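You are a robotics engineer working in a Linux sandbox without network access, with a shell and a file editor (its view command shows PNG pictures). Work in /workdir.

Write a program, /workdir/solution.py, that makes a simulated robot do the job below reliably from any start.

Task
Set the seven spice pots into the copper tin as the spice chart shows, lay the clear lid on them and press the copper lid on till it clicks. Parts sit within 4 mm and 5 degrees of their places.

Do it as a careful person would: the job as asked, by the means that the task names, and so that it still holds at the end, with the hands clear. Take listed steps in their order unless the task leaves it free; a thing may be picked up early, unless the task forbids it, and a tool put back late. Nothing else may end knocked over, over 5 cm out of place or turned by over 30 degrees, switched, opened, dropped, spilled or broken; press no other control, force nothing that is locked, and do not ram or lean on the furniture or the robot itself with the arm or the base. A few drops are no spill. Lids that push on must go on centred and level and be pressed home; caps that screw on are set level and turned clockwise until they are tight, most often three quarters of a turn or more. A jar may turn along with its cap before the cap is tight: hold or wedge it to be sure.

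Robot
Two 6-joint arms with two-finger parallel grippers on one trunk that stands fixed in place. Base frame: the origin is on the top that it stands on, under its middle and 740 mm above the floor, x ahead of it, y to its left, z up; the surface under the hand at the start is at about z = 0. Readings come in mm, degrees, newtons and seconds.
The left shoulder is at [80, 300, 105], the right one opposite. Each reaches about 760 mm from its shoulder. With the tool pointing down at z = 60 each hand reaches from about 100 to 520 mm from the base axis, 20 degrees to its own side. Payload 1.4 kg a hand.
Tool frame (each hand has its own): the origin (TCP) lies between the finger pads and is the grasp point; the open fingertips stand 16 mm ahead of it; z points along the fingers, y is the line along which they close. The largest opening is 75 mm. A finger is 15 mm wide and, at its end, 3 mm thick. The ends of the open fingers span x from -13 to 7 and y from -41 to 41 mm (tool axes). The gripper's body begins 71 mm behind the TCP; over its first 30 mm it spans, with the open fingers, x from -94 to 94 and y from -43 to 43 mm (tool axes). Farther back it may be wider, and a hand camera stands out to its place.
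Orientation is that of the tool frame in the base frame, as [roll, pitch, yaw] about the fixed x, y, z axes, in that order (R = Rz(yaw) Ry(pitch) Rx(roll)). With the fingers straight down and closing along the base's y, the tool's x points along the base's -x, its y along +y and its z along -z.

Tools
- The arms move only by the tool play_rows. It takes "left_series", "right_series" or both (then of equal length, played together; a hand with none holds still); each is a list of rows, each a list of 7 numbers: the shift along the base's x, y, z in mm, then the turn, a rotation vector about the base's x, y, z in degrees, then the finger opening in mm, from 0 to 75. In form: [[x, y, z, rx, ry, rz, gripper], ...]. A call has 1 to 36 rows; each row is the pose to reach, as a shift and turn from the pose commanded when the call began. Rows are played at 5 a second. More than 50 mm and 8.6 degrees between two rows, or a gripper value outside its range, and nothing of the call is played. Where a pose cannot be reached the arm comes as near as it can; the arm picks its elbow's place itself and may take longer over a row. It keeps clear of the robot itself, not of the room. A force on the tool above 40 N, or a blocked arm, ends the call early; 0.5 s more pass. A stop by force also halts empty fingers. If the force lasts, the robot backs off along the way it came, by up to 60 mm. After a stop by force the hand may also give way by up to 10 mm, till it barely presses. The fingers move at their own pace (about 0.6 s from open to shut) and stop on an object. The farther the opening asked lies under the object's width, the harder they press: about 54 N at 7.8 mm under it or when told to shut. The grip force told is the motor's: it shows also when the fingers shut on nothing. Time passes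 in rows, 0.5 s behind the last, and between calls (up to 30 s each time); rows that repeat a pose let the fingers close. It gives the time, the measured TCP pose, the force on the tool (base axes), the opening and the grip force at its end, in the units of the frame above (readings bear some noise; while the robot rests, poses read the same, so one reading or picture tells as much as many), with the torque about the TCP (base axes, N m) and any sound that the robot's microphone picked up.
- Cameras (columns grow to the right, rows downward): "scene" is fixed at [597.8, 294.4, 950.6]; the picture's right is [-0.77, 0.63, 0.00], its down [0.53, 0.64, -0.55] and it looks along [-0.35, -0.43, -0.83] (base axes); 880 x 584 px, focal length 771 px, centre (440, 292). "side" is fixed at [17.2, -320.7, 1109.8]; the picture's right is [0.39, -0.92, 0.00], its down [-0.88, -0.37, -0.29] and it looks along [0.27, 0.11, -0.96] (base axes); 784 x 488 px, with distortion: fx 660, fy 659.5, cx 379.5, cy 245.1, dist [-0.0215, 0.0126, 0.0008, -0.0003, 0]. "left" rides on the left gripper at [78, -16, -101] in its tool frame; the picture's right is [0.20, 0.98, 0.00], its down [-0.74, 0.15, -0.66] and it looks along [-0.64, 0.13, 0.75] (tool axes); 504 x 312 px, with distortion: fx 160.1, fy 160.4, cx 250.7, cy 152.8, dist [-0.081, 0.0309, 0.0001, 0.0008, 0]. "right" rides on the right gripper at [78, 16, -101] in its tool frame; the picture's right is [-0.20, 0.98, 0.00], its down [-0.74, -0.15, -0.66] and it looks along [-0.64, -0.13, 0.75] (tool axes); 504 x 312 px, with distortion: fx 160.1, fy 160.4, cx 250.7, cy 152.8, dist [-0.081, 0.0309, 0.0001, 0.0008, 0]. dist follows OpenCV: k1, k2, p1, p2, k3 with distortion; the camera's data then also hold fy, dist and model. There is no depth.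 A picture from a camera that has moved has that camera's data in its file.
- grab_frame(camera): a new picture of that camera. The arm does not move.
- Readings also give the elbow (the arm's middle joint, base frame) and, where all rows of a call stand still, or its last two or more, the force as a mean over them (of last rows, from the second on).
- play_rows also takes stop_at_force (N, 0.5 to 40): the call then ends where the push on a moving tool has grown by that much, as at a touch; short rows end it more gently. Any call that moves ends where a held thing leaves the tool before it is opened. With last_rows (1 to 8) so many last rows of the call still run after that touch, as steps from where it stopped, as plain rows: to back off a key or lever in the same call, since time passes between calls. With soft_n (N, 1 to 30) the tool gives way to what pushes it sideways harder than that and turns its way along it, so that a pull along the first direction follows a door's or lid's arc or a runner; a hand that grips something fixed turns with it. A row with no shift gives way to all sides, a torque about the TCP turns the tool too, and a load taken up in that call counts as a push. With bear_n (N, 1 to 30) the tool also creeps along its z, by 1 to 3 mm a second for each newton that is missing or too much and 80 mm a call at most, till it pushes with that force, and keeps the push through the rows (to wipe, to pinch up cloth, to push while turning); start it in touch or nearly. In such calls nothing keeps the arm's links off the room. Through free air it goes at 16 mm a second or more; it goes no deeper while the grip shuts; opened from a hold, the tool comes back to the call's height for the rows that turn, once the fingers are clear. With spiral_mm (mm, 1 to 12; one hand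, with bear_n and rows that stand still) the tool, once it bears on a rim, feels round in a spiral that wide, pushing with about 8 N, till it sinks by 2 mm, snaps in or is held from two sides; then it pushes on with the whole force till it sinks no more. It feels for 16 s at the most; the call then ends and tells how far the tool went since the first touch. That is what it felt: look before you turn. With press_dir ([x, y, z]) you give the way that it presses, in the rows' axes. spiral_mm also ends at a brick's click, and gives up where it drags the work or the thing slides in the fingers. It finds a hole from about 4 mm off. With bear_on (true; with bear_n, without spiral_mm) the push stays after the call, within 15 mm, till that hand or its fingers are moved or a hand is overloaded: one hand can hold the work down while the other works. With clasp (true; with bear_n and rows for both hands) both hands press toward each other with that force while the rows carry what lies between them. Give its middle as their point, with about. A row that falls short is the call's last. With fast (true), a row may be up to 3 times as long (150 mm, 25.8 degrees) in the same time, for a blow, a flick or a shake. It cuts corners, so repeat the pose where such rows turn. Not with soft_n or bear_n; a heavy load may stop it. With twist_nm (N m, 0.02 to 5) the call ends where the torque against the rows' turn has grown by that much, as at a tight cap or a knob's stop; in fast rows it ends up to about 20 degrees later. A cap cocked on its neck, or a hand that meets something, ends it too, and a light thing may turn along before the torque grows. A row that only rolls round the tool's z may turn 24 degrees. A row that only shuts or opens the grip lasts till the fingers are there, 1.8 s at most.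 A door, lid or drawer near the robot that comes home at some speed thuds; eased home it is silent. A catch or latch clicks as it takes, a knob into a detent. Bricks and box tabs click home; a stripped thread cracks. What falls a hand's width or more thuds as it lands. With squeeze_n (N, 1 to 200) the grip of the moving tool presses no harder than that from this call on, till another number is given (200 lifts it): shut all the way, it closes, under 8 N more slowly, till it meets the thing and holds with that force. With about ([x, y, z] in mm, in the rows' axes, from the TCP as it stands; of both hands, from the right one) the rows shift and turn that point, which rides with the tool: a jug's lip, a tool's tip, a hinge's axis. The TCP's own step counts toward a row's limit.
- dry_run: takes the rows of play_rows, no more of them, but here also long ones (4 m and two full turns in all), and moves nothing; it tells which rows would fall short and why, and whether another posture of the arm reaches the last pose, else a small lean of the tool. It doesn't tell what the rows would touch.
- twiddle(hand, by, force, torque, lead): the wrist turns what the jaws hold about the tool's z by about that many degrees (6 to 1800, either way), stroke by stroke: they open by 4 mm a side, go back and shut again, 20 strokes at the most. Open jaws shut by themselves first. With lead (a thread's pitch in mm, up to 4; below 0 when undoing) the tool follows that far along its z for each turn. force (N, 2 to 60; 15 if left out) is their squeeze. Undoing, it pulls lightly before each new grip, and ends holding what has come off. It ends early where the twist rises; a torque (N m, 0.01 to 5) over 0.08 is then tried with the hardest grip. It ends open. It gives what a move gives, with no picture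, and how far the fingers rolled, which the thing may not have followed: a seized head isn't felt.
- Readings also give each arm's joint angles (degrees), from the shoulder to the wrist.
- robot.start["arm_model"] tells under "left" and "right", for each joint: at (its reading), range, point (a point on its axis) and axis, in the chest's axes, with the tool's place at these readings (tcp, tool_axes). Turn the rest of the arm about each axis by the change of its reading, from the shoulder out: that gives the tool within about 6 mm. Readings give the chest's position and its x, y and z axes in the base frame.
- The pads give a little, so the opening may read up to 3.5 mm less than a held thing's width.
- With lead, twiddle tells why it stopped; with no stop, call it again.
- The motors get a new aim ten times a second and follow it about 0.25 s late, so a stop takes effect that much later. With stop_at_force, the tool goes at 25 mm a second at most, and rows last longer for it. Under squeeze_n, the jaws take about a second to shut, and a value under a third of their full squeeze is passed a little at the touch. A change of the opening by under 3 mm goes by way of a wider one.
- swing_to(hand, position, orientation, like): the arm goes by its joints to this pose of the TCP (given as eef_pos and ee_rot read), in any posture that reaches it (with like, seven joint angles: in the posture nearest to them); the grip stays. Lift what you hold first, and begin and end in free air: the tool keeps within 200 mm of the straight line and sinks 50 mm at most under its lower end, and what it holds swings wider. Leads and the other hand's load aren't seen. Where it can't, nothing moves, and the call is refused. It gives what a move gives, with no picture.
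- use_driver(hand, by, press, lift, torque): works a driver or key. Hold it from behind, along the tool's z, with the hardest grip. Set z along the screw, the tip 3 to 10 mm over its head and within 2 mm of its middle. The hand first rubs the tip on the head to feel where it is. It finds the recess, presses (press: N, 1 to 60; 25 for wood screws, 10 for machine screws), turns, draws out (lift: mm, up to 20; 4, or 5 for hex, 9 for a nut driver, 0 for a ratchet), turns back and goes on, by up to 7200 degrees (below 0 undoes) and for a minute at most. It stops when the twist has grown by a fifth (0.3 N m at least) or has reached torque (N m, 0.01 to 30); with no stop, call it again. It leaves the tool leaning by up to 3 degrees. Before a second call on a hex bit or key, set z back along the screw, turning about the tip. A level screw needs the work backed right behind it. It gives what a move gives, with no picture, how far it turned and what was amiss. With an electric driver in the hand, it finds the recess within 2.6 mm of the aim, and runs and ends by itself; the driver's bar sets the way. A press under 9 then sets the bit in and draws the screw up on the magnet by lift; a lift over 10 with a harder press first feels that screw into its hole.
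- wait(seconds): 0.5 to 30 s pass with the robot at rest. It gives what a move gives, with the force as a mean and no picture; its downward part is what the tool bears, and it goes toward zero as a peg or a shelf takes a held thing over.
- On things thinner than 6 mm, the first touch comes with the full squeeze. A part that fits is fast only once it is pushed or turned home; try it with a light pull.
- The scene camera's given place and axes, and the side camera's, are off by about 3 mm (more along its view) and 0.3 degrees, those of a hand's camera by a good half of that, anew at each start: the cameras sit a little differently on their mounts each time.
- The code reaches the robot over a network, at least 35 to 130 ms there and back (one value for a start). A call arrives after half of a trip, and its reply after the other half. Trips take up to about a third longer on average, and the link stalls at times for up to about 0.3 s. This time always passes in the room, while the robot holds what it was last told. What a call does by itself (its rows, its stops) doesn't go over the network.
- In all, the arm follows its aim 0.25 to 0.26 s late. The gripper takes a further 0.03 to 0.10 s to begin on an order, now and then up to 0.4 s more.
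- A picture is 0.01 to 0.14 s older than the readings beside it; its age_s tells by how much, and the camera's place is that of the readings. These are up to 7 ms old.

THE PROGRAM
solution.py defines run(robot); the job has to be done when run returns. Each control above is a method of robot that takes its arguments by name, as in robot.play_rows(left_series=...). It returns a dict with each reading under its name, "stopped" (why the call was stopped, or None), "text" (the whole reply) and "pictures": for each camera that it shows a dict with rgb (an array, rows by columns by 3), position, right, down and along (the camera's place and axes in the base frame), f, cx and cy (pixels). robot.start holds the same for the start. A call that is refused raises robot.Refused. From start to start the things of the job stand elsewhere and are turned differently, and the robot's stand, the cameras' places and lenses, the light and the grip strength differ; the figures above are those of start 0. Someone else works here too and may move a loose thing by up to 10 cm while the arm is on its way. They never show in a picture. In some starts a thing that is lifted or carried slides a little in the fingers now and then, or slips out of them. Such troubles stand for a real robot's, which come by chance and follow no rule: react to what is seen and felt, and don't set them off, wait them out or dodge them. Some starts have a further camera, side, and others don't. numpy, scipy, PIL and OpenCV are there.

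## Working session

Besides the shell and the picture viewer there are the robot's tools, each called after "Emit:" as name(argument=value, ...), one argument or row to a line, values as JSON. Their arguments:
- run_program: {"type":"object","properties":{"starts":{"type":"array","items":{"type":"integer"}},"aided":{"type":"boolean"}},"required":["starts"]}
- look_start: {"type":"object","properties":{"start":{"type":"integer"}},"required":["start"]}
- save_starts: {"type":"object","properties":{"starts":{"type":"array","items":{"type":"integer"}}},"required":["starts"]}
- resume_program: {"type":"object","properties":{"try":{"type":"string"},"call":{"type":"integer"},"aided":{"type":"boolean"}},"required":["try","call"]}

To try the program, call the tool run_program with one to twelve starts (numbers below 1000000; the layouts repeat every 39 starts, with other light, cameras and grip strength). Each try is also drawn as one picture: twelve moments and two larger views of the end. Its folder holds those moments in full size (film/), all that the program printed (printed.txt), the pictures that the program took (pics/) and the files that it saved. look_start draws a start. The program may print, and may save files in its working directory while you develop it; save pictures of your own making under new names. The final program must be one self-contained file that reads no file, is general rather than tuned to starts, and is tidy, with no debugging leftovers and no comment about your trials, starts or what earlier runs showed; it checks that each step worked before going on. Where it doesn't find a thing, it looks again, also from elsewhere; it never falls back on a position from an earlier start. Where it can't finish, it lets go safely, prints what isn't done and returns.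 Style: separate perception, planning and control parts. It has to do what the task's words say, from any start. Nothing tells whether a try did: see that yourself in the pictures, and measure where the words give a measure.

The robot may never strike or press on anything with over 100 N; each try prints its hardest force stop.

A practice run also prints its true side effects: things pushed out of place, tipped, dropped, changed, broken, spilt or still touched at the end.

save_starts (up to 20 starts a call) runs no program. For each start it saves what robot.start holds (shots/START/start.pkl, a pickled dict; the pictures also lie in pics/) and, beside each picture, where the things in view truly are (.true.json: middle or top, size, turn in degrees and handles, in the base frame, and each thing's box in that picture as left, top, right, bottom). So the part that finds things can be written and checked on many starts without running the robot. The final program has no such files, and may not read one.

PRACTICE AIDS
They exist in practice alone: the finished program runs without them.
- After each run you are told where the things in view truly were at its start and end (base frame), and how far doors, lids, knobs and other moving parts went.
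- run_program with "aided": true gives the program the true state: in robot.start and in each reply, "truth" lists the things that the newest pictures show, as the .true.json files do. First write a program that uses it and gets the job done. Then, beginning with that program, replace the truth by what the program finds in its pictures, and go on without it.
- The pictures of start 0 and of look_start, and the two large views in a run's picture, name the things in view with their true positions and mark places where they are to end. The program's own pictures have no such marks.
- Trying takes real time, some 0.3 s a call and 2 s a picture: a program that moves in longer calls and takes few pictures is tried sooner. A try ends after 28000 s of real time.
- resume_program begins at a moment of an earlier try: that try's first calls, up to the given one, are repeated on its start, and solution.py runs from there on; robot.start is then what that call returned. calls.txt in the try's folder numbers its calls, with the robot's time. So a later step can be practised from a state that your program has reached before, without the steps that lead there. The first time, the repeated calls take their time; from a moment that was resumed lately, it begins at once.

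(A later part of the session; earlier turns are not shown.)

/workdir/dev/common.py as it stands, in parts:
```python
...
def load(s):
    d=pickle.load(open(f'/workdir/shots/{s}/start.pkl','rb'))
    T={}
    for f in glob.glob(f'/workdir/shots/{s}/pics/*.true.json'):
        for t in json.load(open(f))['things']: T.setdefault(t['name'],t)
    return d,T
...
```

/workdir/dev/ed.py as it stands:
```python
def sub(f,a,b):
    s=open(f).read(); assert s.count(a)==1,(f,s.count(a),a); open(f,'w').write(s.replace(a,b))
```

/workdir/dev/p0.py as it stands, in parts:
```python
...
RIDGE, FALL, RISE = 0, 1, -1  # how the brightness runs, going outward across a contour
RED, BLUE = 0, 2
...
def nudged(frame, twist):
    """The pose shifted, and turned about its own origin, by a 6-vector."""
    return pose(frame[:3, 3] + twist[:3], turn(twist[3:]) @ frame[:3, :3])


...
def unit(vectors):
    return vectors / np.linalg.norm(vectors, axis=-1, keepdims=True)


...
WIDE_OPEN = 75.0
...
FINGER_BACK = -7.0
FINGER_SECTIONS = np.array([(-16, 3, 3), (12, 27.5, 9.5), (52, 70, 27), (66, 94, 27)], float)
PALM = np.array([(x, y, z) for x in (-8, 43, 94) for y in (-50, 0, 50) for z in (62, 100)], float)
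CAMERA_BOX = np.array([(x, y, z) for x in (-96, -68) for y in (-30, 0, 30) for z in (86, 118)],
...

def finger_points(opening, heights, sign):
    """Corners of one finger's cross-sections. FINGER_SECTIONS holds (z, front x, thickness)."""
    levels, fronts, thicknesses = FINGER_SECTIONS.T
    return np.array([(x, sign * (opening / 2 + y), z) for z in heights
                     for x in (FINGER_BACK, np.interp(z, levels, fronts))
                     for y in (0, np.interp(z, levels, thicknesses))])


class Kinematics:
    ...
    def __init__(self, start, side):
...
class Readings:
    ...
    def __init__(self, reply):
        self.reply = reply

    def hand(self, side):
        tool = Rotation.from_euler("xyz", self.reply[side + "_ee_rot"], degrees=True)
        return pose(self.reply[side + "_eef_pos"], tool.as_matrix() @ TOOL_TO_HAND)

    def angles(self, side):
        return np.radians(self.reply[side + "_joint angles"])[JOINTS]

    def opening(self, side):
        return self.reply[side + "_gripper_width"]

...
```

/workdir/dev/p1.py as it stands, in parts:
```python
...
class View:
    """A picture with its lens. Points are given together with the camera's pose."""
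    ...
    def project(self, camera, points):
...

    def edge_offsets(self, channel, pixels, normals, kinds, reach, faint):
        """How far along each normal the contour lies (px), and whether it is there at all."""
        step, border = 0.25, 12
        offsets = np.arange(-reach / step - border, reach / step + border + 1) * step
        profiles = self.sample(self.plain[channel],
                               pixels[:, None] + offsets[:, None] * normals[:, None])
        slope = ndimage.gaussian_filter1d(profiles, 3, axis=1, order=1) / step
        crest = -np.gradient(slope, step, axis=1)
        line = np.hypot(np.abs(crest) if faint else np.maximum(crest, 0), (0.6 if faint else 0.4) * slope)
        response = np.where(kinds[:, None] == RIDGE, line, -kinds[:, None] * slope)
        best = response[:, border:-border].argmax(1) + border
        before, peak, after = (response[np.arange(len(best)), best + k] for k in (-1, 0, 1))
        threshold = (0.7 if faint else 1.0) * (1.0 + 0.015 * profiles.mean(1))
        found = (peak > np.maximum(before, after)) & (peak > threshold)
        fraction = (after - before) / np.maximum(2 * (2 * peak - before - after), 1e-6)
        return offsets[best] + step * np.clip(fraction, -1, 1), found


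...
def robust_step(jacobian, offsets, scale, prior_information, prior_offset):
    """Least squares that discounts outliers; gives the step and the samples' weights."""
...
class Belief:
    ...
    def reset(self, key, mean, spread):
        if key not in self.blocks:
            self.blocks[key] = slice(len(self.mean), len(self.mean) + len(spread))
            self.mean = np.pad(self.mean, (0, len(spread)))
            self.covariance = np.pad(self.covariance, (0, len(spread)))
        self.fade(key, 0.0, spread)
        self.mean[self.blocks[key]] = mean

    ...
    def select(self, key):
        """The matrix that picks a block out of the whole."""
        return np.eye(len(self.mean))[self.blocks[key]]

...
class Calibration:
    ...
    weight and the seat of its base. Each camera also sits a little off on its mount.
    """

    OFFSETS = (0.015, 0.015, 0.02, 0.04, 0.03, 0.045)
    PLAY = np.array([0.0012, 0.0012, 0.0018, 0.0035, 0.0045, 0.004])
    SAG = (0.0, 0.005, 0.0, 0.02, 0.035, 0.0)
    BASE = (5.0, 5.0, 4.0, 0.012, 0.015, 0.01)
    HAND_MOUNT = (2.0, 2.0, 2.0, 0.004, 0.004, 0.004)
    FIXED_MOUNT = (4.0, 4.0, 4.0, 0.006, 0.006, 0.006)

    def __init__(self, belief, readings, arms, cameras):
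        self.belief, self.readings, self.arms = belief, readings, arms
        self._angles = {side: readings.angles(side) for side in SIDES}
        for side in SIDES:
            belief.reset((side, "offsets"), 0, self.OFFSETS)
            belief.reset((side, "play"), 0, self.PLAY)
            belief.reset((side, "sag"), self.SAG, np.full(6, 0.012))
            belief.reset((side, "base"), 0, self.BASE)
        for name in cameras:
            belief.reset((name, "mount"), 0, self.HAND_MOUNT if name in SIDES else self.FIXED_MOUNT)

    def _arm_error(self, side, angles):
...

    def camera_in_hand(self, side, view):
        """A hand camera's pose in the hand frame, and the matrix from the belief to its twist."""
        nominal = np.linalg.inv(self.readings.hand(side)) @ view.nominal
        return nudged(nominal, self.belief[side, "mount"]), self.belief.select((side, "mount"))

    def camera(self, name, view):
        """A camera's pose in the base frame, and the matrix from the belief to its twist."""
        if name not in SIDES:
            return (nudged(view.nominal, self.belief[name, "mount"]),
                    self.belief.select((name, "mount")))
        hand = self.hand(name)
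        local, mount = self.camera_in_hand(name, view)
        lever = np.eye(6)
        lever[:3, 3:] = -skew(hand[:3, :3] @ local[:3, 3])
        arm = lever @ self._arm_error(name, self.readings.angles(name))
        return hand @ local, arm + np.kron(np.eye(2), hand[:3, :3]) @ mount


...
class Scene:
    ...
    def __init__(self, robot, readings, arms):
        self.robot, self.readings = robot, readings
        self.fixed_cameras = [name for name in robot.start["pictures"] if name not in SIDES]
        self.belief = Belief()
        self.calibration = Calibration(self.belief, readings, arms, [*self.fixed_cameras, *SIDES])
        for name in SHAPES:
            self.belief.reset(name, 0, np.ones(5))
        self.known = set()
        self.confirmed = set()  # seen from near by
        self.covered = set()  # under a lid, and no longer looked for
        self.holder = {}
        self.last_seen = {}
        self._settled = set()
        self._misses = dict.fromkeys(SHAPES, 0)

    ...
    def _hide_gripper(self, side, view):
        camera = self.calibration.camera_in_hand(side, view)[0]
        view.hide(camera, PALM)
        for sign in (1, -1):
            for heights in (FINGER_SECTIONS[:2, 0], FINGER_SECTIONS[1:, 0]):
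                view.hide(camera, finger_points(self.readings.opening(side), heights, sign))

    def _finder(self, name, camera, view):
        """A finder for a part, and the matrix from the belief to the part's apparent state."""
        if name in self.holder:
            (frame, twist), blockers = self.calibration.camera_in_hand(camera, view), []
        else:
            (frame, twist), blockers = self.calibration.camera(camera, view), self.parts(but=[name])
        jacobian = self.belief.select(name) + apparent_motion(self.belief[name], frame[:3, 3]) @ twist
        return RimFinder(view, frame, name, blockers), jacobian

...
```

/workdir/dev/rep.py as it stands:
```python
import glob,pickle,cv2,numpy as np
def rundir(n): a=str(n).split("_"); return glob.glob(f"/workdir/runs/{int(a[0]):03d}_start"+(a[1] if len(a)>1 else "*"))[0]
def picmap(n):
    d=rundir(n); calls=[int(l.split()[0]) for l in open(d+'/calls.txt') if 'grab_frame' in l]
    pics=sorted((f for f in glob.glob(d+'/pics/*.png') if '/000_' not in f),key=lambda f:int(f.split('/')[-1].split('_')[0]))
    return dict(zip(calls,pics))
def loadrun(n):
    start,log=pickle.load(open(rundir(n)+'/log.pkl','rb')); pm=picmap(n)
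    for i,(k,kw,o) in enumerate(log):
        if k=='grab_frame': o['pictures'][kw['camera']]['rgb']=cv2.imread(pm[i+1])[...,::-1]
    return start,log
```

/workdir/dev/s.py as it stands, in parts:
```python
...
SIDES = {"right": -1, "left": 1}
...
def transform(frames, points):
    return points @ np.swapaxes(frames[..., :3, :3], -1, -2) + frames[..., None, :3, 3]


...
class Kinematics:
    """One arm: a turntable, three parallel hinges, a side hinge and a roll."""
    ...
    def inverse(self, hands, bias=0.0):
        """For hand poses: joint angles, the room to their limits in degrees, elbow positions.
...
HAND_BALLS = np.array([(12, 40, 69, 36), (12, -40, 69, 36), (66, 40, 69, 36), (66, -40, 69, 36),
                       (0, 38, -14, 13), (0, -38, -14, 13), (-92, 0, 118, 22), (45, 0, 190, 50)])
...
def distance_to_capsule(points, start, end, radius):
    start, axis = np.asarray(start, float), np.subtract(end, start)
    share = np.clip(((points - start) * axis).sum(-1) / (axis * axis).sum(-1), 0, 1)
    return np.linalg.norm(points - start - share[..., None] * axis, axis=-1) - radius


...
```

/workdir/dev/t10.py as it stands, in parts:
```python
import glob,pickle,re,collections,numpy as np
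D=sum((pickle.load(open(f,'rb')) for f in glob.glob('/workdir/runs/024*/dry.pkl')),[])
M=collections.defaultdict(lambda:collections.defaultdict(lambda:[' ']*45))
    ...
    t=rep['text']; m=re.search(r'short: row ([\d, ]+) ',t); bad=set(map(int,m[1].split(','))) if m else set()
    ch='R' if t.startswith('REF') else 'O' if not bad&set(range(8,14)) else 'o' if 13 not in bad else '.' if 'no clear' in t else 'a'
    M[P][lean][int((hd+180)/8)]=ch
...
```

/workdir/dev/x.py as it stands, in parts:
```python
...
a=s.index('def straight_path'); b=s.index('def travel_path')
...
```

```bash
cd /workdir/dev; cat > t7.py <<'E'
import re,collections,glob,pickle,sys
from s import *
from rep import rundir
np.set_printoptions(precision=1,suppress=True,linewidth=200)
D=pickle.load(open(rundir(13)+'/dry.pkl','rb'))+sum((pickle.load(open(f,'rb')) for f in glob.glob('/workdir/runs/024*/dry.pkl')),[])
d,_=pickle.load(open(rundir(13)+'/log.pkl','rb')); K={s:Kinematics(d,s) for s in SIDES}
H=[];Y=[];E=[];B=[];SS=[]
for side,path,rep,*_ in D:
    t=rep['text']; bad=set(); m=re.search(r'short: row ([\d, ]+) \(row \d+: ([^;]*)',t); n=len(path)
    if t.startswith('REF'): continue
    if m: bad=set(map(int,m[1].split(',')))
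    q,room,el=K[side].inverse(path)
    for i in range(7,n):
        good=i+1 not in bad
        if room[i]<1: continue
        if (good and (n==13 or (n-1-i)%3==0 or i+2 in bad)) or (not good and (i not in bad or (i+2<=n and i+2 not in bad and 0) or (i==n-1 and 'no clear' in t))):
            H.append(path[i]);Y.append(good);E.append(el[i]);B.append(K[side].base);SS.append(-SIDES[side])
H,Y,E,B,SS=map(np.array,(H,Y,E,B,SS)); near=np.linalg.norm(H[:,:2,3]-B,axis=1)<175
H,Y,E,B,SS=[a[near] for a in (H,Y,E,B,SS)]; print(len(Y),Y.mean())
def report(g,tag): print(tag,'ok gap pct',np.percentile(g[Y],[0,1,5,20]),'bad',np.percentile(g[~Y],[80,95,99,100]),'err',((g>0)!=Y).mean())
az=np.arctan2(*(H[:,:2,3]+(H[:,:3,:3]@K['left']._wrist)[:,:2]-B).T[::-1]); U=np.c_[np.cos(az),np.sin(az),0*az][:,None]; V=np.cross([0,0,1],U)
b=np.c_[B,np.zeros(len(B))][:,None]
P=transform(H,HAND_BALLS[:,:3]); report((np.minimum(distance_to_capsule(P,b,b+[0,0,91],62),distance_to_capsule(P,b+[0,0,100],E[:,None],41))-HAND_BALLS[:,3]).min(1),'old')
x0=np.array([12,40,69,36, 66,40,69,36, 0,38,-14,13, -90,12,112,24, -55,0,105,24,  62,91,41,0,100,0.])
N=20
def gap(x,det=0):
    S=x[:N].reshape(-1,4); S=np.vstack([S,S*[1,-1,1,1]]); P=transform(H,S[:,:3]); p=x[N:]
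    G=np.array([distance_to_capsule(P,b+U*p[5],b+U*p[5]+[0,0,p[1]],p[0]),distance_to_capsule(P,b+[0,0,p[4]]+U*p[3],E[:,None],p[2])])-S[:,3]
    if det: return G
    return G.min((0,2))
from scipy.optimize import minimize
f=lambda x: (np.log1p(np.logaddexp(0,-np.where(Y,1,-1)*gap(x)/2))).mean()+4e-6*((x-x0)**2).sum()
r=minimize(f,x0,method='L-BFGS-B',options=dict(eps=.05,maxiter=60)); print(r.fun,r.x[:N].reshape(-1,4).round().tolist(),r.x[N:].round()); g=gap(r.x); report(g,'new')
G=gap(r.x,1); print(collections.Counter((int(i//10),int(i%5)) for i in G.transpose(1,0,2).reshape(len(Y),-1).argmin(1)[~Y]))
q=np.array([K['right' if s>0 else 'left'].inverse(h)[0] for h,s in zip(H,SS)])
for i in np.argsort(-np.where(Y,-g,g))[:14]: print(Y[i],round(g[i]),np.degrees(q[i]).round(),round(np.linalg.norm(H[i,:2,3]-B[i])),round(H[i,2,3]),SS[i],divmod(G[:,i].argmin(),10))
E
OMP_NUM_THREADS=1 timeout 300 python3 t7.py
```

```text
6902 0.6529991306867574
old ok gap pct [-22.4 -11.3  -2.6   5.8] bad [-1.7  6.9 18.  27.9] err 0.10533178788756882
0.14139576124897896 [[6.0, 49.0, 60.0, 27.0], [60.0, 36.0, 57.0, 38.0], [-2.0, 38.0, -1.0, 16.0], [-93.0, 11.0, 121.0, 16.0], [-53.0, -0.0, 108.0, 17.0]] [49. 95. 36. 13. 87. 10.]
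new ok gap pct [-19.1  -7.   -0.1   6.6] bad [-1.9  8.1 16.4 26. ] err 0.08186033033903216
Counter({(0, 0): 1042, (1, 3): 549, (0, 1): 407, (0, 2): 271, (0, 4): 83, (0, 3): 34, (1, 4): 8, (1, 0): 1})
False 26 [-48. -28. 139.  65.  81. -33.] 127 63 1 (np.int64(0), np.int64(0))
False 26 [-61. -37. 137.  70.  72. -36.] 124 92 1 (np.int64(1), np.int64(3))
False 26 [ 85. -23. 135.  68.  90. -44.] 138 70 1 (np.int64(0), np.int64(0))
False 26 [-59. -31. 138.  67.  78. -32.] 129 76 1 (np.int64(1), np.int64(3))
False 25 [ 75.   3. 124.  76.  96. -14.] 136 65 1 (np.int64(1), np.int64(3))
False 25 [-50. -19. 139.  62.  85. -29.] 132 46 1 (np.int64(1), np.int64(3))
False 25 [  3. -49. 134.  71.  75. -30.] 124 125 1 (np.int64(1), np.int64(3))
False 24 [ 82. -23. 135.  68.  90. -50.] 142 70 1 (np.int64(0), np.int64(0))
False 24 [-10. -51. 138.  71.  73. -35.] 116 110 1 (np.int64(1), np.int64(3))
False 23 [-12. -50. 137.  72.  71. -42.] 116 110 1 (np.int64(0), np.int64(0))
False 23 [ 20. -52. 134.  74.  75. -31.] 113 125 1 (np.int64(1), np.int64(3))
False 22 [-45. -37. 135.  63.  82. -23.] 151 100 1 (np.int64(1), np.int64(3))
False 22 [-72. -43. 136.  71.  68. -35.] 125 105 1 (np.int64(1), np.int64(3))
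False 22 [ 38. -10. 138.  63.  95. -25.] 123 35 -1 (np.int64(1), np.int64(8))
```

```bash
cd /workdir/dev; python3 - <<'E'
s=open('t7.py').read()
s=s.replace("x0=np.array([12,40,69,36, 66,40,69,36, 0,38,-14,13, -90,12,112,24, -55,0,105,24,  62,91,41,0,100,0.])\nN=20","x0=np.array([6,49,60,27, 60,36,57,38, -2,38,-1,16, -93,0,121,18, -85,50,121,16, -85,-50,121,16,  49,95,36,13,87,10.])\nN=24; MIR=int(sys.argv[1])")
s=s.replace("S=np.vstack([S,S*[1,-1,1,1]]); P=transform(H,S[:,:3]);","S=np.vstack([S,S[:3]*[1,-1,1,1]]); P=transform(HM,S[:,:3]);")
s=s.replace("def gap(x","HM=H.copy()\nif MIR: HM[:,:3,1]*=SS[:,None]\ndef gap(x").replace("(int(i//10),int(i%5))","divmod(int(i),9)").replace("[:14]","[:5]").replace(",divmod(G[:,i].argmin(),10)","")
open('t7.py','w').write(s)
E
(OMP_NUM_THREADS=1 timeout 300 python3 t7.py 0 > o1.txt &  OMP_NUM_THREADS=1 timeout 300 python3 t7.py 1 > o2.txt; wait); tail -n +3 o1.txt o2.txt
```

```text
==> o1.txt <==
0.11861528561095762 [[3.0, 52.0, 58.0, 25.0], [56.0, 34.0, 53.0, 39.0], [-2.0, 39.0, 3.0, 17.0], [-91.0, 9.0, 115.0, 21.0], [-97.0, 38.0, 123.0, 13.0], [-86.0, -38.0, 132.0, 1.0]] [45. 96. 24. 26. 95. 13.]
new ok gap pct [-24.9  -4.9   0.4   6.7] bad [-2.5  4.2 14.2 31.1] err 0.06592292089249494
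Counter({(0, 6): 517, (0, 0): 495, (1, 3): 309, (0, 1): 234, (0, 7): 223, (1, 4): 217, (0, 8): 129, (0, 2): 115, (0, 3): 84, (1, 5): 64, (0, 4): 7, (0, 5): 1})
False 31 [-89.  14. 127.  76.  67.   8.] 134 55 1
False 30 [-89.  16. 128.  72.  67.   8.] 134 40 1
False 26 [-87.   1. 132.  71.  69.  12.] 133 58 1
False 26 [-87.   1. 132.  71.  69.  12.] 133 58 1
True -25 [ 59. -28. 146.  62.  90.  20.] 100 35 -1

==> o2.txt <==
0.10513672390276865 [[4.0, 54.0, 58.0, 25.0], [57.0, 35.0, 54.0, 40.0], [-3.0, 41.0, 3.0, 16.0], [-89.0, 11.0, 116.0, 23.0], [-87.0, 38.0, 115.0, 17.0], [-79.0, -40.0, 135.0, -3.0]] [ 47.  96.  25.  24. 101.  10.]
new ok gap pct [-13.8  -2.5   1.    6.7] bad [-2.6  2.6 15.2 32.8] err 0.055201390901188065
Counter({(0, 6): 541, (0, 0): 460, (1, 3): 340, (0, 7): 221, (0, 1): 212, (1, 4): 212, (0, 8): 134, (0, 2): 119, (0, 3): 91, (0, 4): 36, (1, 5): 26, (0, 5): 2, (1, 6): 1})
False 33 [-89.  14. 127.  76.  67.   8.] 134 55 1
False 33 [-89.  16. 128.  72.  67.   8.] 134 40 1
False 32 [-87.   1. 132.  71.  69.  12.] 133 58 1
False 31 [-87.   3. 134.  67.  69.  12.] 133 43 1
False 31 [-87.   3. 134.  67.  69.  12.] 133 43 1
```

```bash
cd /workdir/dev; mkdir -p bak14; cp p?.py bak14/; cat ed.py; cat t4.py t8.py; head -20 t1.py
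```

```text
def sub(f,a,b):
    s=open(f).read(); assert s.count(a)==1,(f,s.count(a),a); open(f,'w').write(s.replace(a,b))
# event replay of a run through the current Scene
import sys,types,time
from rep import *
import os
exec(open('p0.py').read()+open(os.environ.get('P1','p1.py')).read())
np.set_printoptions(precision=1,suppress=True,linewidth=200)
TN={TIN:'copper spice tin',CLEAR_LID:'clear inner lid',COPPER_LID:'copper window lid',**{n:n+' pot' for n in CHART}}
def centre(sc,n):
    f=sc.frame(n); s=SHAPES[n]; return f[:3,3]+f[:3,2]*(s.knob-s.height)/2
def replay(run,cb,upto=9999):
    d,log=loadrun(run); rd=Readings(d); sc=Scene(types.SimpleNamespace(start=d),rd,{s:Kinematics(d,s) for s in SIDES})
    T={t['name']:t for t in d.get('truth',[])}
    for c in sc.fixed_cameras: sc.study(c,d['pictures'][c])
    shut={'left':False,'right':False}
    for i,(k,kw,o) in enumerate(log[:upto]):
        T.update({t['name']:t for t in o.get('truth',[])})
        if k=='play_rows':
            h='left' if 'left_series' in kw else 'right'; g=kw[h+'_series'][-1][6]; held=[n for n in sc.holder if sc.holder[n]==h]
            if g>0 and held:
                sc.detach(held[0])
                if held[0]==CLEAR_LID and CLEAR_LID in sc.in_tin(): sc.covered|=set(CHART)
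            rd.reply=o
            if g==0 and held and rd.opening(h)<10: sc.forget(held[0])
            if g==0 and not shut[h] and rd.opening(h)>10 and sc.known-{TIN}:
                n=min(sc.known-{TIN},key=lambda n:level_gap(sc.frame(n),sc.calibration.hand(h)))
                if level_gap(sc.frame(n),sc.calibration.hand(h))<25: sc.attach(n,h)
                else: print('no part at grasp',i+1)
            shut[h]=g==0
        elif k=='grab_frame':
            c=kw['camera']; seen=sc.study(c,o['pictures'][c]); cb(i+1,c,sc,seen,T,o['pictures'][c])
    return sc
if __name__=='__main__':
    out=[]
    for run in sys.argv[2:]:
        def cb(i,c,sc,seen,T,pic):
            if c not in SIDES or i<24 or TIN not in sc.known: return
            v=View(pic); sc._hide_gripper(c,v); cam=sc.calibration.camera(c,v)[0]
            for n in CHART:
                t=T.get(TN[n])
                if n in sc.covered or not t or t['tilt']>0: continue
                if n in sc.holder:
                    if t['tilt']>0: continue
                    st=rim_state(sc.frame(n)); bl=[]
                else:
                    st=np.r_[np.array(t['centre'])-T[TN[TIN]]['centre']+centre(sc,TIN),0,0]
                    if n in sc.known and np.abs(st-sc.belief[n])[:2].max()<8: st=sc.belief[n]
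                    bl=sc.parts(but=[n])
                st[2]=t['centre'][2]+18; st[3:]=0
                f=RimFinder(v,cam,n,bl)
                if f.pixel_size(st)<1.4 and f.in_view(st)>0.7: out.append((run,i,n,n in sc.holder,st,cam,[([k for k in SHAPES if SHAPES[k] is s][0],fr) for s,fr in bl],v.free.astype(np.uint8),pic))
        replay(run,cb)
    pickle.dump(out,open(sys.argv[1],'wb')); print(len(out))
from t4 import *
for run in sys.argv[1:]:
    E={'salt':[],'rest':[]}; S={'salt':[],'rest':[]}; ev=[]; K=[set()]; ns=[0,0]
    def cb(i,c,sc,seen,T,pic):
        ev.extend(f'-{n[:3]}@{i}' for n in K[0]-sc.known); K[0]=set(sc.known)
        if c not in SIDES or TIN not in sc.known or i<24: return
        for n in CHART:
            if n in sc.known and TN[n] in T and (n in seen or n in sc.holder):
                e=centre(sc,n)-centre(sc,TIN)-np.subtract(T[TN[n]]['centre'],T[TN[TIN]]['centre'])
                if np.linalg.norm(centre(sc,n)[:2]-centre(sc,TIN)[:2])<80: (E if n in sc.holder else S)['salt' if n=='salt' else 'rest'].append(np.r_[np.hypot(*e[:2]),e[2],tilt_degrees(sc.frame(n))-T[TN[n]]['tilt']])
    sc=replay(run,cb)
    print(run,*[f'\n  {t} {k} n{len(v)} rms {np.sqrt(np.square(v).mean(0))} max {np.abs(v).max(0)} mz {np.mean(v,0)[1]:.1f}' for t,X in(('held',E),('stand',S)) for k,v in X.items() if v],ev)
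import sys,time,types
from common import load,pickle,json
exec(open('p0.py').read()+open('p1.py').read())
np.set_printoptions(precision=1,suppress=True,linewidth=200)
TN={TIN:'copper spice tin',CLEAR_LID:'clear inner lid',COPPER_LID:'copper window lid',**{n:n+' pot' for n in CHART}}
def err(sc,n,t):
    f=sc.frame(n); s=SHAPES[n]; c=f[:3,3]+f[:3,2]*(s.knob-s.height)/2
    return np.r_[c-t['centre'],tilt_degrees(f)-t['tilt']]
def mk(d):
    rd=Readings(d); return Scene(types.SimpleNamespace(start=d),rd,{s:Kinematics(d,s) for s in SIDES}),rd
if __name__=='__main__':
  if sys.argv[1]=='fixed':
    for s in range(int(sys.argv[2]),39,2):
        d,T=load(s); o=f'{s}'
        for cam in('scene','side'):
            sc,rd=mk(d); t=time.time(); seen=sc.study(cam,d['pictures'][cam])
            box={t['name'] for t in json.load(open(f'/workdir/shots/{s}/pics/000_{cam}.true.json'))['things'] if 'box' in t}
            o+=f' | {len(seen)} miss {[n[:4] for n in SHAPES if n not in seen and TN[n] in box]} '+' '.join(f'BAD {n} {err(sc,n,T[TN[n]])}' for n in seen if np.abs(err(sc,n,T[TN[n]])[:2]).max()>30)
        print(o.replace("'",''),round(time.time()-t,1))
  else:
```

```bash
cd /workdir/dev; python3 - <<'E'
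from ed import sub
sub('p0.py','''FINGER_SECTIONS = np.array([(-16, 3, 3), (12, 27.5, 9.5), (52, 70, 27), (66, 94, 27)], float)
''','''FINGER_SECTIONS = np.array([(-16, 3.5, 2.5), (12, 28, 7.5), (52, 70, 26), (66, 94, 26)], float)
# Edges of the right hand's open fingers that its camera sees against the background.
FINGER_OUTLINE = np.array([
    ((-7, 40.3, -11), (-7, 44.0, 10)), ((-7, 45.2, 14), (-7, 59.3, 48)),
    ((0, 59.0, 64.8), (25, 59.0, 64.8)), ((56, 40.4, 38), (8, 37.1, -10)),
    ((-7, -43.5, 9), (-7, -39.8, -11)), ((-7, -53.2, 34), (-7, -44.8, 14)),
    ((8, -36.8, -10), (56, -40.7, 38))])
''')
sub('p0.py','''def finger_points(opening''','''def mirrored(side, points):
    """Points of the right hand, carried over to the hand on this side."""
    return points * [1, -SIDES[side], 1]


def finger_points(opening''')
sub('p1.py','''    def __init__(self, belief, readings, arms, cameras):
        self.belief, self.readings, self.arms = belief, readings, arms
        self._angles = {side: readings.angles(side) for side in SIDES}
''','''    def __init__(self, belief, readings, arms, pictures):
        self.belief, self.readings, self.arms = belief, readings, arms
        self._angles = {side: readings.angles(side) for side in SIDES}
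        self._seats = {}
        for name in pictures:
            belief.reset((name, "mount"), 0, self.HAND_MOUNT if name in SIDES else self.FIXED_MOUNT)
''')
sub('p1.py','''        for name in cameras:
            belief.reset((name, "mount"), 0, self.HAND_MOUNT if name in SIDES else self.FIXED_MOUNT)
''','''            self._seat_camera(side, View(pictures[side]))

    def _seat_camera(self, side, view):
        """Learn how a hand's camera sits from the outline of the open fingers in its picture."""
        seat = self._seats[side] = np.linalg.inv(self.readings.hand(side)) @ view.nominal
        ends = FINGER_OUTLINE.copy()
        ends[..., 1] += np.sign(ends[..., 1]) * (self.readings.opening(side) - WIDE_OPEN) / 2
        edges = mirrored(side, np.linspace(ends[:, 0], ends[:, 1], 14, axis=1))
        points = edges.reshape(-1, 3)
        tangents = unit(np.gradient(view.project(seat, edges), axis=1)).reshape(-1, 2)
        normals = tangents[:, ::-1] * [-1, 1] * SIDES[side]
        prior, twist = np.diag(np.power(self.HAND_MOUNT, -2)), np.zeros(6)
        for reach in (7, 3, 2):
            camera = nudged(seat, twist)
            pixels = view.project(camera, points)
            offsets, found = view.edge_offsets(RED, pixels, normals, np.full(len(pixels), RISE), reach)
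            moves = [view.project(nudged(camera, step), points) - pixels for step in np.eye(6) / 1e3]
            jacobian = 1e3 * (moves * normals).sum(-1).T
            step, weights = robust_step(jacobian[found], offsets[found], 0.3 * reach, prior, -twist)
            twist += step
        if weights.sum() > 0.55 * len(points):
            self.belief.reset((side, "mount"), twist, self.SEEN_MOUNT)
''')
sub('p1.py','''    FIXED_MOUNT = (''','''    SEEN_MOUNT = (0.4, 0.3, 0.4, 0.002, 0.002, 0.002)
    FIXED_MOUNT = (''')
sub('p1.py','kinds, reach, faint):','kinds, reach, faint=False):')
sub('p1.py','''    def camera_in_hand(self, side, view):''','''    def camera_in_hand(self, side):''')
sub('p1.py','''        nominal = np.linalg.inv(self.readings.hand(side)) @ view.nominal
        return nudged(nominal, self.belief[side, "mount"]), self.belief.select((side, "mount"))''','''        key = (side, "mount")
        return nudged(self._seats[side], self.belief[key]), self.belief.select(key)''')
sub('p1.py','self.camera_in_hand(name, view)','self.camera_in_hand(name)')
sub('p1.py','camera_in_hand(side, view)[0]','camera_in_hand(side)[0]')
sub('p1.py','camera_in_hand(camera, view)','camera_in_hand(camera)')
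sub('p1.py','arms, [*self.fixed_cameras, *SIDES])','arms, robot.start["pictures"])')
E
export OMP_NUM_THREADS=1; (P1=bak14/p1.py timeout 400 python3 t8.py 14_10 14_5 14_29 > o1.txt & timeout 400 python3 t8.py 14_10 14_5 14_29 > o2.txt; wait); cat o1.txt; echo; cat o2.txt
```

```text
14_10 
  held salt n5 rms [7.2 5.2 5. ] max [7.8 5.9 5.6] mz 5.2 
  held rest n48 rms [1.2 1.  0.7] max [2.6 1.7 1.8] mz -0.2 
  stand salt n35 rms [1.4 1.8 0. ] max [4.7 5.2 0.1] mz 0.0 
  stand rest n218 rms [1.1 0.9 0.1] max [3.5 1.5 0.4] mz -0.9 ['-sal@20']
14_5 
  held salt n5 rms [1.9 0.8 0.4] max [2.5 1.8 0.7] mz -0.4 
  held rest n66 rms [1.3 1.1 1.1] max [3.5 3.  5.9] mz -0.2 
  stand salt n55 rms [0.7 0.9 0. ] max [1.8 1.4 0.1] mz -0.9 
  stand rest n334 rms [0.8 0.9 0.1] max [2.5 1.7 0.4] mz -0.8 ['-sal@42']
14_29 
  held salt n5 rms [1.7 0.3 4.5] max [1.9 0.4 5. ] mz 0.3 
  held rest n30 rms [1.3 1.3 0.8] max [1.8 2.8 1.5] mz -0.9 
  stand salt n18 rms [1.2 0.6 0. ] max [3.1 1.  0. ] mz -0.5 
  stand rest n89 rms [0.7 1.  0. ] max [1.7 1.3 0.1] mz -1.0 []

14_10 
  held salt n5 rms [0.6 0.9 0.4] max [0.9 1.2 0.6] mz -0.8 
  held rest n48 rms [1.3 0.9 0.6] max [2.8 1.7 1.4] mz -0.3 
  stand salt n45 rms [0.6 0.7 0. ] max [1.5 1.  0. ] mz -0.7 
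  stand rest n216 rms [1.2 0.9 0.1] max [3.4 1.5 0.4] mz -0.8 []
14_5 
  held salt n5 rms [1.5 0.7 0.4] max [2.1 1.5 0.7] mz -0.5 
  held rest n66 rms [1.2 0.9 0.9] max [2.2 2.1 3.3] mz -0.4 
  stand salt n55 rms [0.7 0.9 0. ] max [1.9 1.4 0.1] mz -0.9 
  stand rest n332 rms [0.8 0.9 0.1] max [2.5 1.7 0.5] mz -0.9 ['-sal@42']
14_29 
  held salt n5 rms [1.7 0.1 4.5] max [1.8 0.1 4.9] mz -0.0 
  held rest n30 rms [1.1 0.9 0.7] max [1.9 2.  1.7] mz -0.7 
  stand salt n18 rms [0.8 0.6 0. ] max [1.1 1.  0. ] mz -0.5 
  stand rest n88 rms [0.7 1.  0. ] max [1.7 1.4 0.1] mz -1.0 []
```

```bash
cd /workdir/dev; cp p0.py /tmp/p0s.py; cp p1.py /tmp/p1s.py; python3 - <<'E'
from ed import sub
sub('t4.py',"exec(open('p0.py').read()+","exec(open(os.environ.get('P0','p0.py')).read().replace('(27.1,','(%s,'%os.environ.get('POTR','27.1')).replace('(89.7,','(%s,'%os.environ.get('TINR','89.7'))+")
E
export OMP_NUM_THREADS=1 P0=/tmp/p0s.py P1=/tmp/p1s.py
(for c in "27.1 90.2" "26.9 89.7"  "27.1 89.7"; do set -- $c; POTR=$1 TINR=$2 timeout 400 python3 t8.py 14_10 14_5 14_29 14_23 > /tmp/r_$1_$2.txt; done) >/dev/null 2>&1 &
(for c in "26.95 90.0" "27.1 90.6" "26.9 90.3"; do set -- $c; POTR=$1 TINR=$2 timeout 400 python3 t8.py 14_10 14_5 14_29 14_23 > /tmp/r_$1_$2.txt; done) >/dev/null 2>&1 &
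sleep 1
```

```text
(no output)
```

```bash
cd /workdir/runs; for s in 0 23; do grep "LETGO\|PLAN\|SETBACK\|stopped" 014_start$s/log.txt | sed 's/ \+/ /g; s/ q \[.*\] via/ via/; s/ q \[.*//; s/stopped in row.*hand)://' | awk '{if($1=="LETGO") print substr($0,1,20) "..." substr($0,length($0)-75); else print substr($0,1,130)}' | head -34; echo; done
```

```text
PLAN salt [ 418.7 -274.7 46. -0. 0. ] right cost 0.0 lean 10 open 74
LETGO salt sal[ 0.4 ...LETGO salt sal[ 0.4 -0.6 -0.1] tin [ 241.5 -194.6 56.1]
PLAN fennel [184. -33.1 46. 0. -0. ] right cost 0.0 lean 10 open 74
LETGO fennel sal[ 0....LETGO fennel sal[ 0.5 -1. -0. ] fen[ 0.5 0.3 -0.1] tin [ 240.9 -194.5 56.1]
PLAN chilli [ 477.4 -472.5 46.1 -0. 0. ] right cost 0.6 lean 28 open 74
LETGO chilli sal[ 0.....2 -1.4 -0.3] fen[ 0.7 -0.2 -0.7] chi[ 0.8 0. -0.4] tin [ 240.9 -194.1 56.4]
PLAN turmeric [410.7 -32.9 45.9 0. -0. ] right cost 0.6 lean 20 open 74
LETGO turmeric sal[ ....8 -0.7 -0.9] chi[ 0.7 -1.5 -0.9] tur[-1.4 1.6 -0.6] tin [ 242. -193.9 56.6]
PLAN cumin [ 437.1 -149.5 46. -0.1 0. ] right cost 0.4 lean 10 open 74
LETGO cumin sal[ 0.1...2 -0.7 -0.8] tur[-1.9 2.4 -0.7] cum[-2.1 -0.5 -0.6] tin [ 242.8 -194.7 56.7]
PLAN dry mango [289.2 -51.9 46.2 -0. 0. ] right cost 0.4 lean 10 open 74
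LETGO dry mango sal[...2. 2.1 -0.7] cum[-2. -0.4 -0.5] dry[-1.2 -2.7 -0.8] tin [ 243.1 -194.2 56.7]
PLAN mustard [ 138.4 -430. 41.4 -16.6 0.5] right cost 6.3 lean 10 open 74
 215 t243.3 r n5 [ 0.3 0.5 -16. 0.1 0.1 0. 0. ] stop16.0 [189.9, -220.2, 73.9] F [-0.8, 0.3, 9.1] w 54.2 [' the force on the tool 
 231 t256.3 r n5 [ 0.9 -0.1 -15.9 -0.2 0.1 -0.1 0. ] stop16.0 [188.9, -219.2, 74.5] F [-0.5, 0.6, 4.4] w 54.2 [' the force on the 
 247 t272.5 r n5 [ 0.3 -0.7 -16. 0.1 0. 0. 0. ] stop16.0 [187.0, -220.6, 72.7] F [-1.9, 0.8, 0.9] w 54.2 [' the force on the tool 
 261 t283.6 r n5 [ -0.7 0.4 -15.8 -0.1 0.1 0.4 0. ] stop16.0 [188.7, -220.6, 71.8] F [0.9, -1.1, -1.0] w 54.2 [' the force on the 
LETGO mustard sal[ 2...0.2 0.1 -1.2] dry[-0.2 2.1 -1.3] mus[ 0.4 4.5 -1. ] tin [ 242.4 -197.2 57.1]
PLAN mustard [ 192.3 -221.8 50.1 0. -0. ] right cost 11.1 lean 10 open 63
 291 t319.6 r n6 [ 0.5 0.5 -23. 0.5 0.1 -0.2 62.6] stop16.0 [187.1, -215.8, 60.3] F [-1.3, -0.5, 3.6] w 62.5 [' the force on the t
SETBACK the fingers did not get down to it
PLAN mustard [ 191.6 -221.6 50.1 0. 0. ] right cost 11.4 lean 10 open 63
 300 t331.7 r n6 [ 0.6 0.3 -22. 0.2 -0. -0.2 62.6] stop16.0 [182.6, -217.9, 72.9] F [-1.0, -0.7, 2.1] w 63.0 [' the force on the t
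SETBACK the fingers did not get down to it
PLAN mustard [ 191.1 -221.8 50.1 0. 0. ] right cost 10.5 lean 10 open 63
 308 t345.5 r n6 [ 0.8 0.8 -22.4 0.2 -0.4 0.3 62.6] stop16.0 [189.1, -219.8, 74.0] F [-0.7, 0.2, 5.3] w 62.9 [' the force on the t
SETBACK the fingers did not get down to it
PLAN mustard [ 191.1 -222. 50.1 0. 0. ] left cost 10.8 lean 28 open 63
 317 t360.4 l n6 [ -0.3 0.2 -21.3 -0.4 -0. 0.3 62.6] stop16.0 [189.8, -201.0, 70.2] F [-0.1, 3.5, 0.0] w 63.0 [' the force on the 
SETBACK the fingers did not get down to it
PLAN mustard [ 191.1 -221.9 50.1 0. 0. ] right cost 11.5 lean 28 open 63
 326 t375.2 r n6 [ 0.9 0.7 -22.2 0.5 -0.3 0.1 62.6] stop16.0 [179.4, -213.5, 71.9] F [-0.7, -0.9, 4.1] w 63.0 [' the force on the 
SETBACK the fingers did not get down to it
PLAN mustard [ 190.9 -221.8 50.1 0. 0. ] left cost 11.7 lean 28 open 63

PLAN salt [ 117.2 -120.1 40.4 4.1 1.5] right cost 0.0 lean 10 open 74
LETGO salt sal[-1.9 ...LETGO salt sal[-1.9 -0.2 -0.1] tin [ 289.4 -199.9 56.1]
PLAN fennel [ 434.9 -124.2 45.9 -0.1 -0. ] right cost 0.0 lean 10 open 74
LETGO fennel sal[-1....LETGO fennel sal[-1.5 1.5 -0.3] fen[-0. 1.4 -0.3] tin [ 289.1 -201.8 56.3]
PLAN chilli [ 369. -350.4 45.9 -0. 0. ] right cost 0.5 lean 28 open 74
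LETGO chilli sal[-2....[-2. 1.1 -0.4] fen[-0.1 0.7 -0.7] chi[ 0.9 1.3 -0.5] tin [ 289. -201.3 56.5]
PLAN turmeric [417.3 73.8 45.9 0. 0. ] right cost 0.7 lean 28 open 74
LETGO turmeric sal[-...-0.9 0.6 -1. ] chi[ 2.1 0.6 -1.2] tur[-0.5 1. -0.7] tin [ 289.2 -200.9 56.8]
PLAN cumin [ 141.5 -249.4 42.9 -19.8 0.9] left cost 5.1 lean -36 open 74 via [207.8 -86.8 46. ]
LETGO cumin sal[-1.8...-0.7 0.9 -1. ] chi[ 1.6 0.3 -1. ] tur[ 0. 1.5 -1. ] tin [ 289.5 -201.1 56.8]
PLAN cumin [206.4 -87.1 46. 0. 0. ] right cost 0.2 lean 10 open 74
PLAN cumin [270.6 -57.8 46. 0. 0. ] right cost 0.2 lean 10 open 74
LETGO cumin sal[-2.6...0.8 0.6 -1. ] tur[-0.2 1.3 -1. ] cum[-1.4 0.2 -0.8] tin [ 290.5 -201.2 56.9]
PLAN dry mango [ 454.2 -226.1 46.2 -0.2 0.1] right cost 0.4 lean 10 open 74
LETGO dry mango sal[...-0.4 2. -0.7] cum[-1.1 0.7 -0.8] dry[ 0.2 -1.1 -0.8] tin [ 290.4 -201. 56.8]
PLAN mustard [ 133.3 -404. 41.5 -14.4 -0.1] right cost 6.9 lean 0 open 74
 252 t281.2 r n5 [ 0.1 -0.1 -16.1 -0.4 -0.2 0.1 0. ] stop16.0 [244.9, -229.2, 76.3] F [-1.9, -0.1, 2.2] w 53.7 [' the force on the
 266 t291.2 r n5 [ -0.1 0.2 -16.4 0.1 0.1 0. 0. ] stop16.0 [245.3, -229.6, 76.4] F [-0.2, -1.6, 2.4] w 53.7 [' the force on the to
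 280 t307.1 r n5 [ -0.5 -0.5 -17.1 0.4 0.2 -0.1 0. ] stop16.0 [236.4, -224.3, 74.8] F [-1.5, 0.6, 6.4] w 53.7 [' the force on the 
 295 t319.6 r n5 [ -0.3 -0.4 -17.2 0.2 -0.1 0.1 0. ] stop16.0 [237.5, -221.6, 64.7] F [-0.9, -1.1, -0.9] w 53.7 [' the force on th
 310 t331.2 r n5 [ 0.4 0.6 -16.9 0.2 0.2 0.3 0. ] stop16.0 [238.5, -222.9, 61.9] F [-0.8, -0.6, 0.0] w 53.7 [' the force on the to
 324 t341.4 r n5 [ 0.2 -0.4 -16.2 0. 0.2 -0. 0. ] stop16.0 [238.0, -221.9, 61.6] F [-2.0, -0.9, 0.4] w 53.7 [' the force on the to
SETBACK it does not go into its place
LETGO mustard sal[-1...0. 1.8 -1.5] cum[-0.5 1.4 -1.5] dry[-0.3 -0.4 -1.2] tin [ 290.6 -201.7 57.2]
PLAN mustard [208.6 -86.2 46.1 -0. 0. ] right cost 3.7 lean 10 open 74
 363 t382.6 r n3 [ 0.3 -0.1 -5.9 0.2 -0. -0.1 0. ] stop16.0 [236.6, -226.1, 58.3] F [-2.3, -0.1, 2.6] w 54.6 [' the force on the t
LETGO mustard sal[-1....4 1.4 -1.4] dry[ 1.2 3.7 -1. ] mus[-2.1 -1.3 -1.1] tin [ 290.2 -201.4 57.1]
PLAN fennel [ 294.5 -260.5 49.8 0.2 0.2] right cost 4.9 lean 10 open 74
 375 t396.3 r n6 [ 0.7 1.6 -24. -0.2 0.1 0.2 73.6] stop16.0 [298.1, -259.8, 58.7] F [-2.1, -0.1, 0.3] w 75.0 [' the force on the t
SETBACK the fingers did not get down to it
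PLAN fennel [ 294.5 -260.7 49.8 0.2 0.2] right cost 5.2 lean 28 open 74
 384 t411.3 r n6 [ -0.8 0.1 -21.8 0.4 -0.1 -0.1 73.6] stop16.0 [296.4, -266.1, 63.7] F [-2.2, -1.2, 3.3] w 75.0 [' the force on th
SETBACK the fingers did not get down to it
PLAN fennel [ 294.5 -260.5 49.8 0.2 0.2] right cost 8.2 lean 10 open 63
```

```bash
cd /workdir/dev; ls; for f in /tmp/r_*.txt; do echo $f; tail -n 6 $f; done; ps aux | grep python | head
```

```text
bak14
build.sh
cal.pkl
cal.py
cal2.py
chart.py
col.py
common.py
e1.py
e2.py
e3.py
e4.py
e5.py
e6.py
e7.py
ed.py
ev.py
fm.py
fm2.py
fo.py
harness.py
kin.py
log.pkl
m1.py
mock0.py
o1.txt
o2.txt
old1.py
p0.py
p1.py
p2.py
p3.py
p4.py
prof.py
q1.py
rep.py
s.py
s1.pkl
s2.pkl
t1.py
t10.py
t2.py
t3.py
t4.py
t5.py
t6.py
t7.py
t8.py
t9.py
tail.py
tt.py
v.py
v2.py
watchdog.py
x.py
/tmp/r_26.95_90.0.txt
  stand rest n88 rms [0.8 0.5 0.1] max [1.4 0.9 0.2] mz -0.5 []
14_23 
  held salt n5 rms [1.1 0.6 0.3] max [1.5 0.8 0.4] mz 0.5 
  held rest n120 rms [0.8 0.8 1. ] max [1.8 2.  3.4] mz 0.3 
  stand salt n119 rms [0.6 0.3 0.1] max [1.6 0.6 0.1] mz -0.3 
  stand rest n649 rms [0.7 0.5 0.2] max [2.4 1.  0.6] mz -0.5 ['-dry@661']
/tmp/r_26.9_89.7.txt
  stand rest n88 rms [0.7 0.6 0.1] max [1.3 1.  0.2] mz -0.5 []
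14_23 
  held salt n5 rms [1.2 0.5 0.2] max [1.6 0.6 0.3] mz 0.5 
  held rest n120 rms [0.8 0.8 1. ] max [1.9 2.1 3.4] mz 0.1 
  stand salt n119 rms [0.6 0.4 0. ] max [1.6 0.6 0.1] mz -0.3 
  stand rest n650 rms [0.7 0.6 0.2] max [2.3 3.9 2.1] mz -0.6 ['-dry@661']
/tmp/r_26.9_90.3.txt
  stand rest n89 rms [1.  0.3 0.1] max [1.7 0.7 0.2] mz -0.2 []
14_23 
  held salt n5 rms [1.1 0.7 0.5] max [1.5 0.8 0.6] mz 0.6 
  held rest n120 rms [1.  1.1 1. ] max [2.1 2.4 3.4] mz 0.7 
  stand salt n120 rms [0.8 0.2 0. ] max [2.  0.3 0.1] mz 0.0 
  stand rest n649 rms [0.9 0.3 0.3] max [2.6 3.3 2.2] mz -0.1 ['-dry@661']
/tmp/r_27.1_89.7.txt
  stand rest n88 rms [0.7 1.  0. ] max [1.7 1.4 0.1] mz -1.0 []
14_23 
  held salt n5 rms [1.  0.4 0.2] max [1.3 0.5 0.4] mz 0.3 
  held rest n120 rms [0.8 0.8 1. ] max [1.8 2.8 3.5] mz -0.4 
  stand salt n118 rms [0.6 0.8 0. ] max [1.6 1.1 0.1] mz -0.8 
  stand rest n649 rms [0.9 1.1 0.2] max [2.1 1.6 0.4] mz -1.1 ['-dry@661']
/tmp/r_27.1_90.2.txt
  stand rest n87 rms [0.7 0.7 0. ] max [1.6 1.1 0.1] mz -0.7 []
14_23 
  held salt n5 rms [0.9 0.5 0.3] max [1.3 0.7 0.4] mz 0.4 
  held rest n120 rms [0.7 0.8 1. ] max [1.7 2.2 3.4] mz 0.2 
  stand salt n116 rms [0.6 0.5 0. ] max [1.5 0.8 0.1] mz -0.5 
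  stand rest n649 rms [0.8 0.8 0.2] max [2.4 1.2 0.5] mz -0.7 ['-dry@661']
/tmp/r_27.1_90.6.txt
  stand rest n88 rms [0.9 0.5 0.1] max [1.8 0.9 0.1] mz -0.5 []
14_23 
  held salt n5 rms [0.9 0.7 0.4] max [1.3 0.9 0.5] mz 0.6 
  held rest n120 rms [0.9 1.  1. ] max [1.8 2.  3.4] mz 0.6 
  stand salt n116 rms [0.7 0.3 0.1] max [1.8 0.6 0.1] mz -0.2 
  stand rest n649 rms [0.9 0.5 0.2] max [2.6 1.  0.6] mz -0.4 ['-dry@661']
agent     4431  0.0  0.0   4320  2692 ?        S    21:59   0:00 grep python
```

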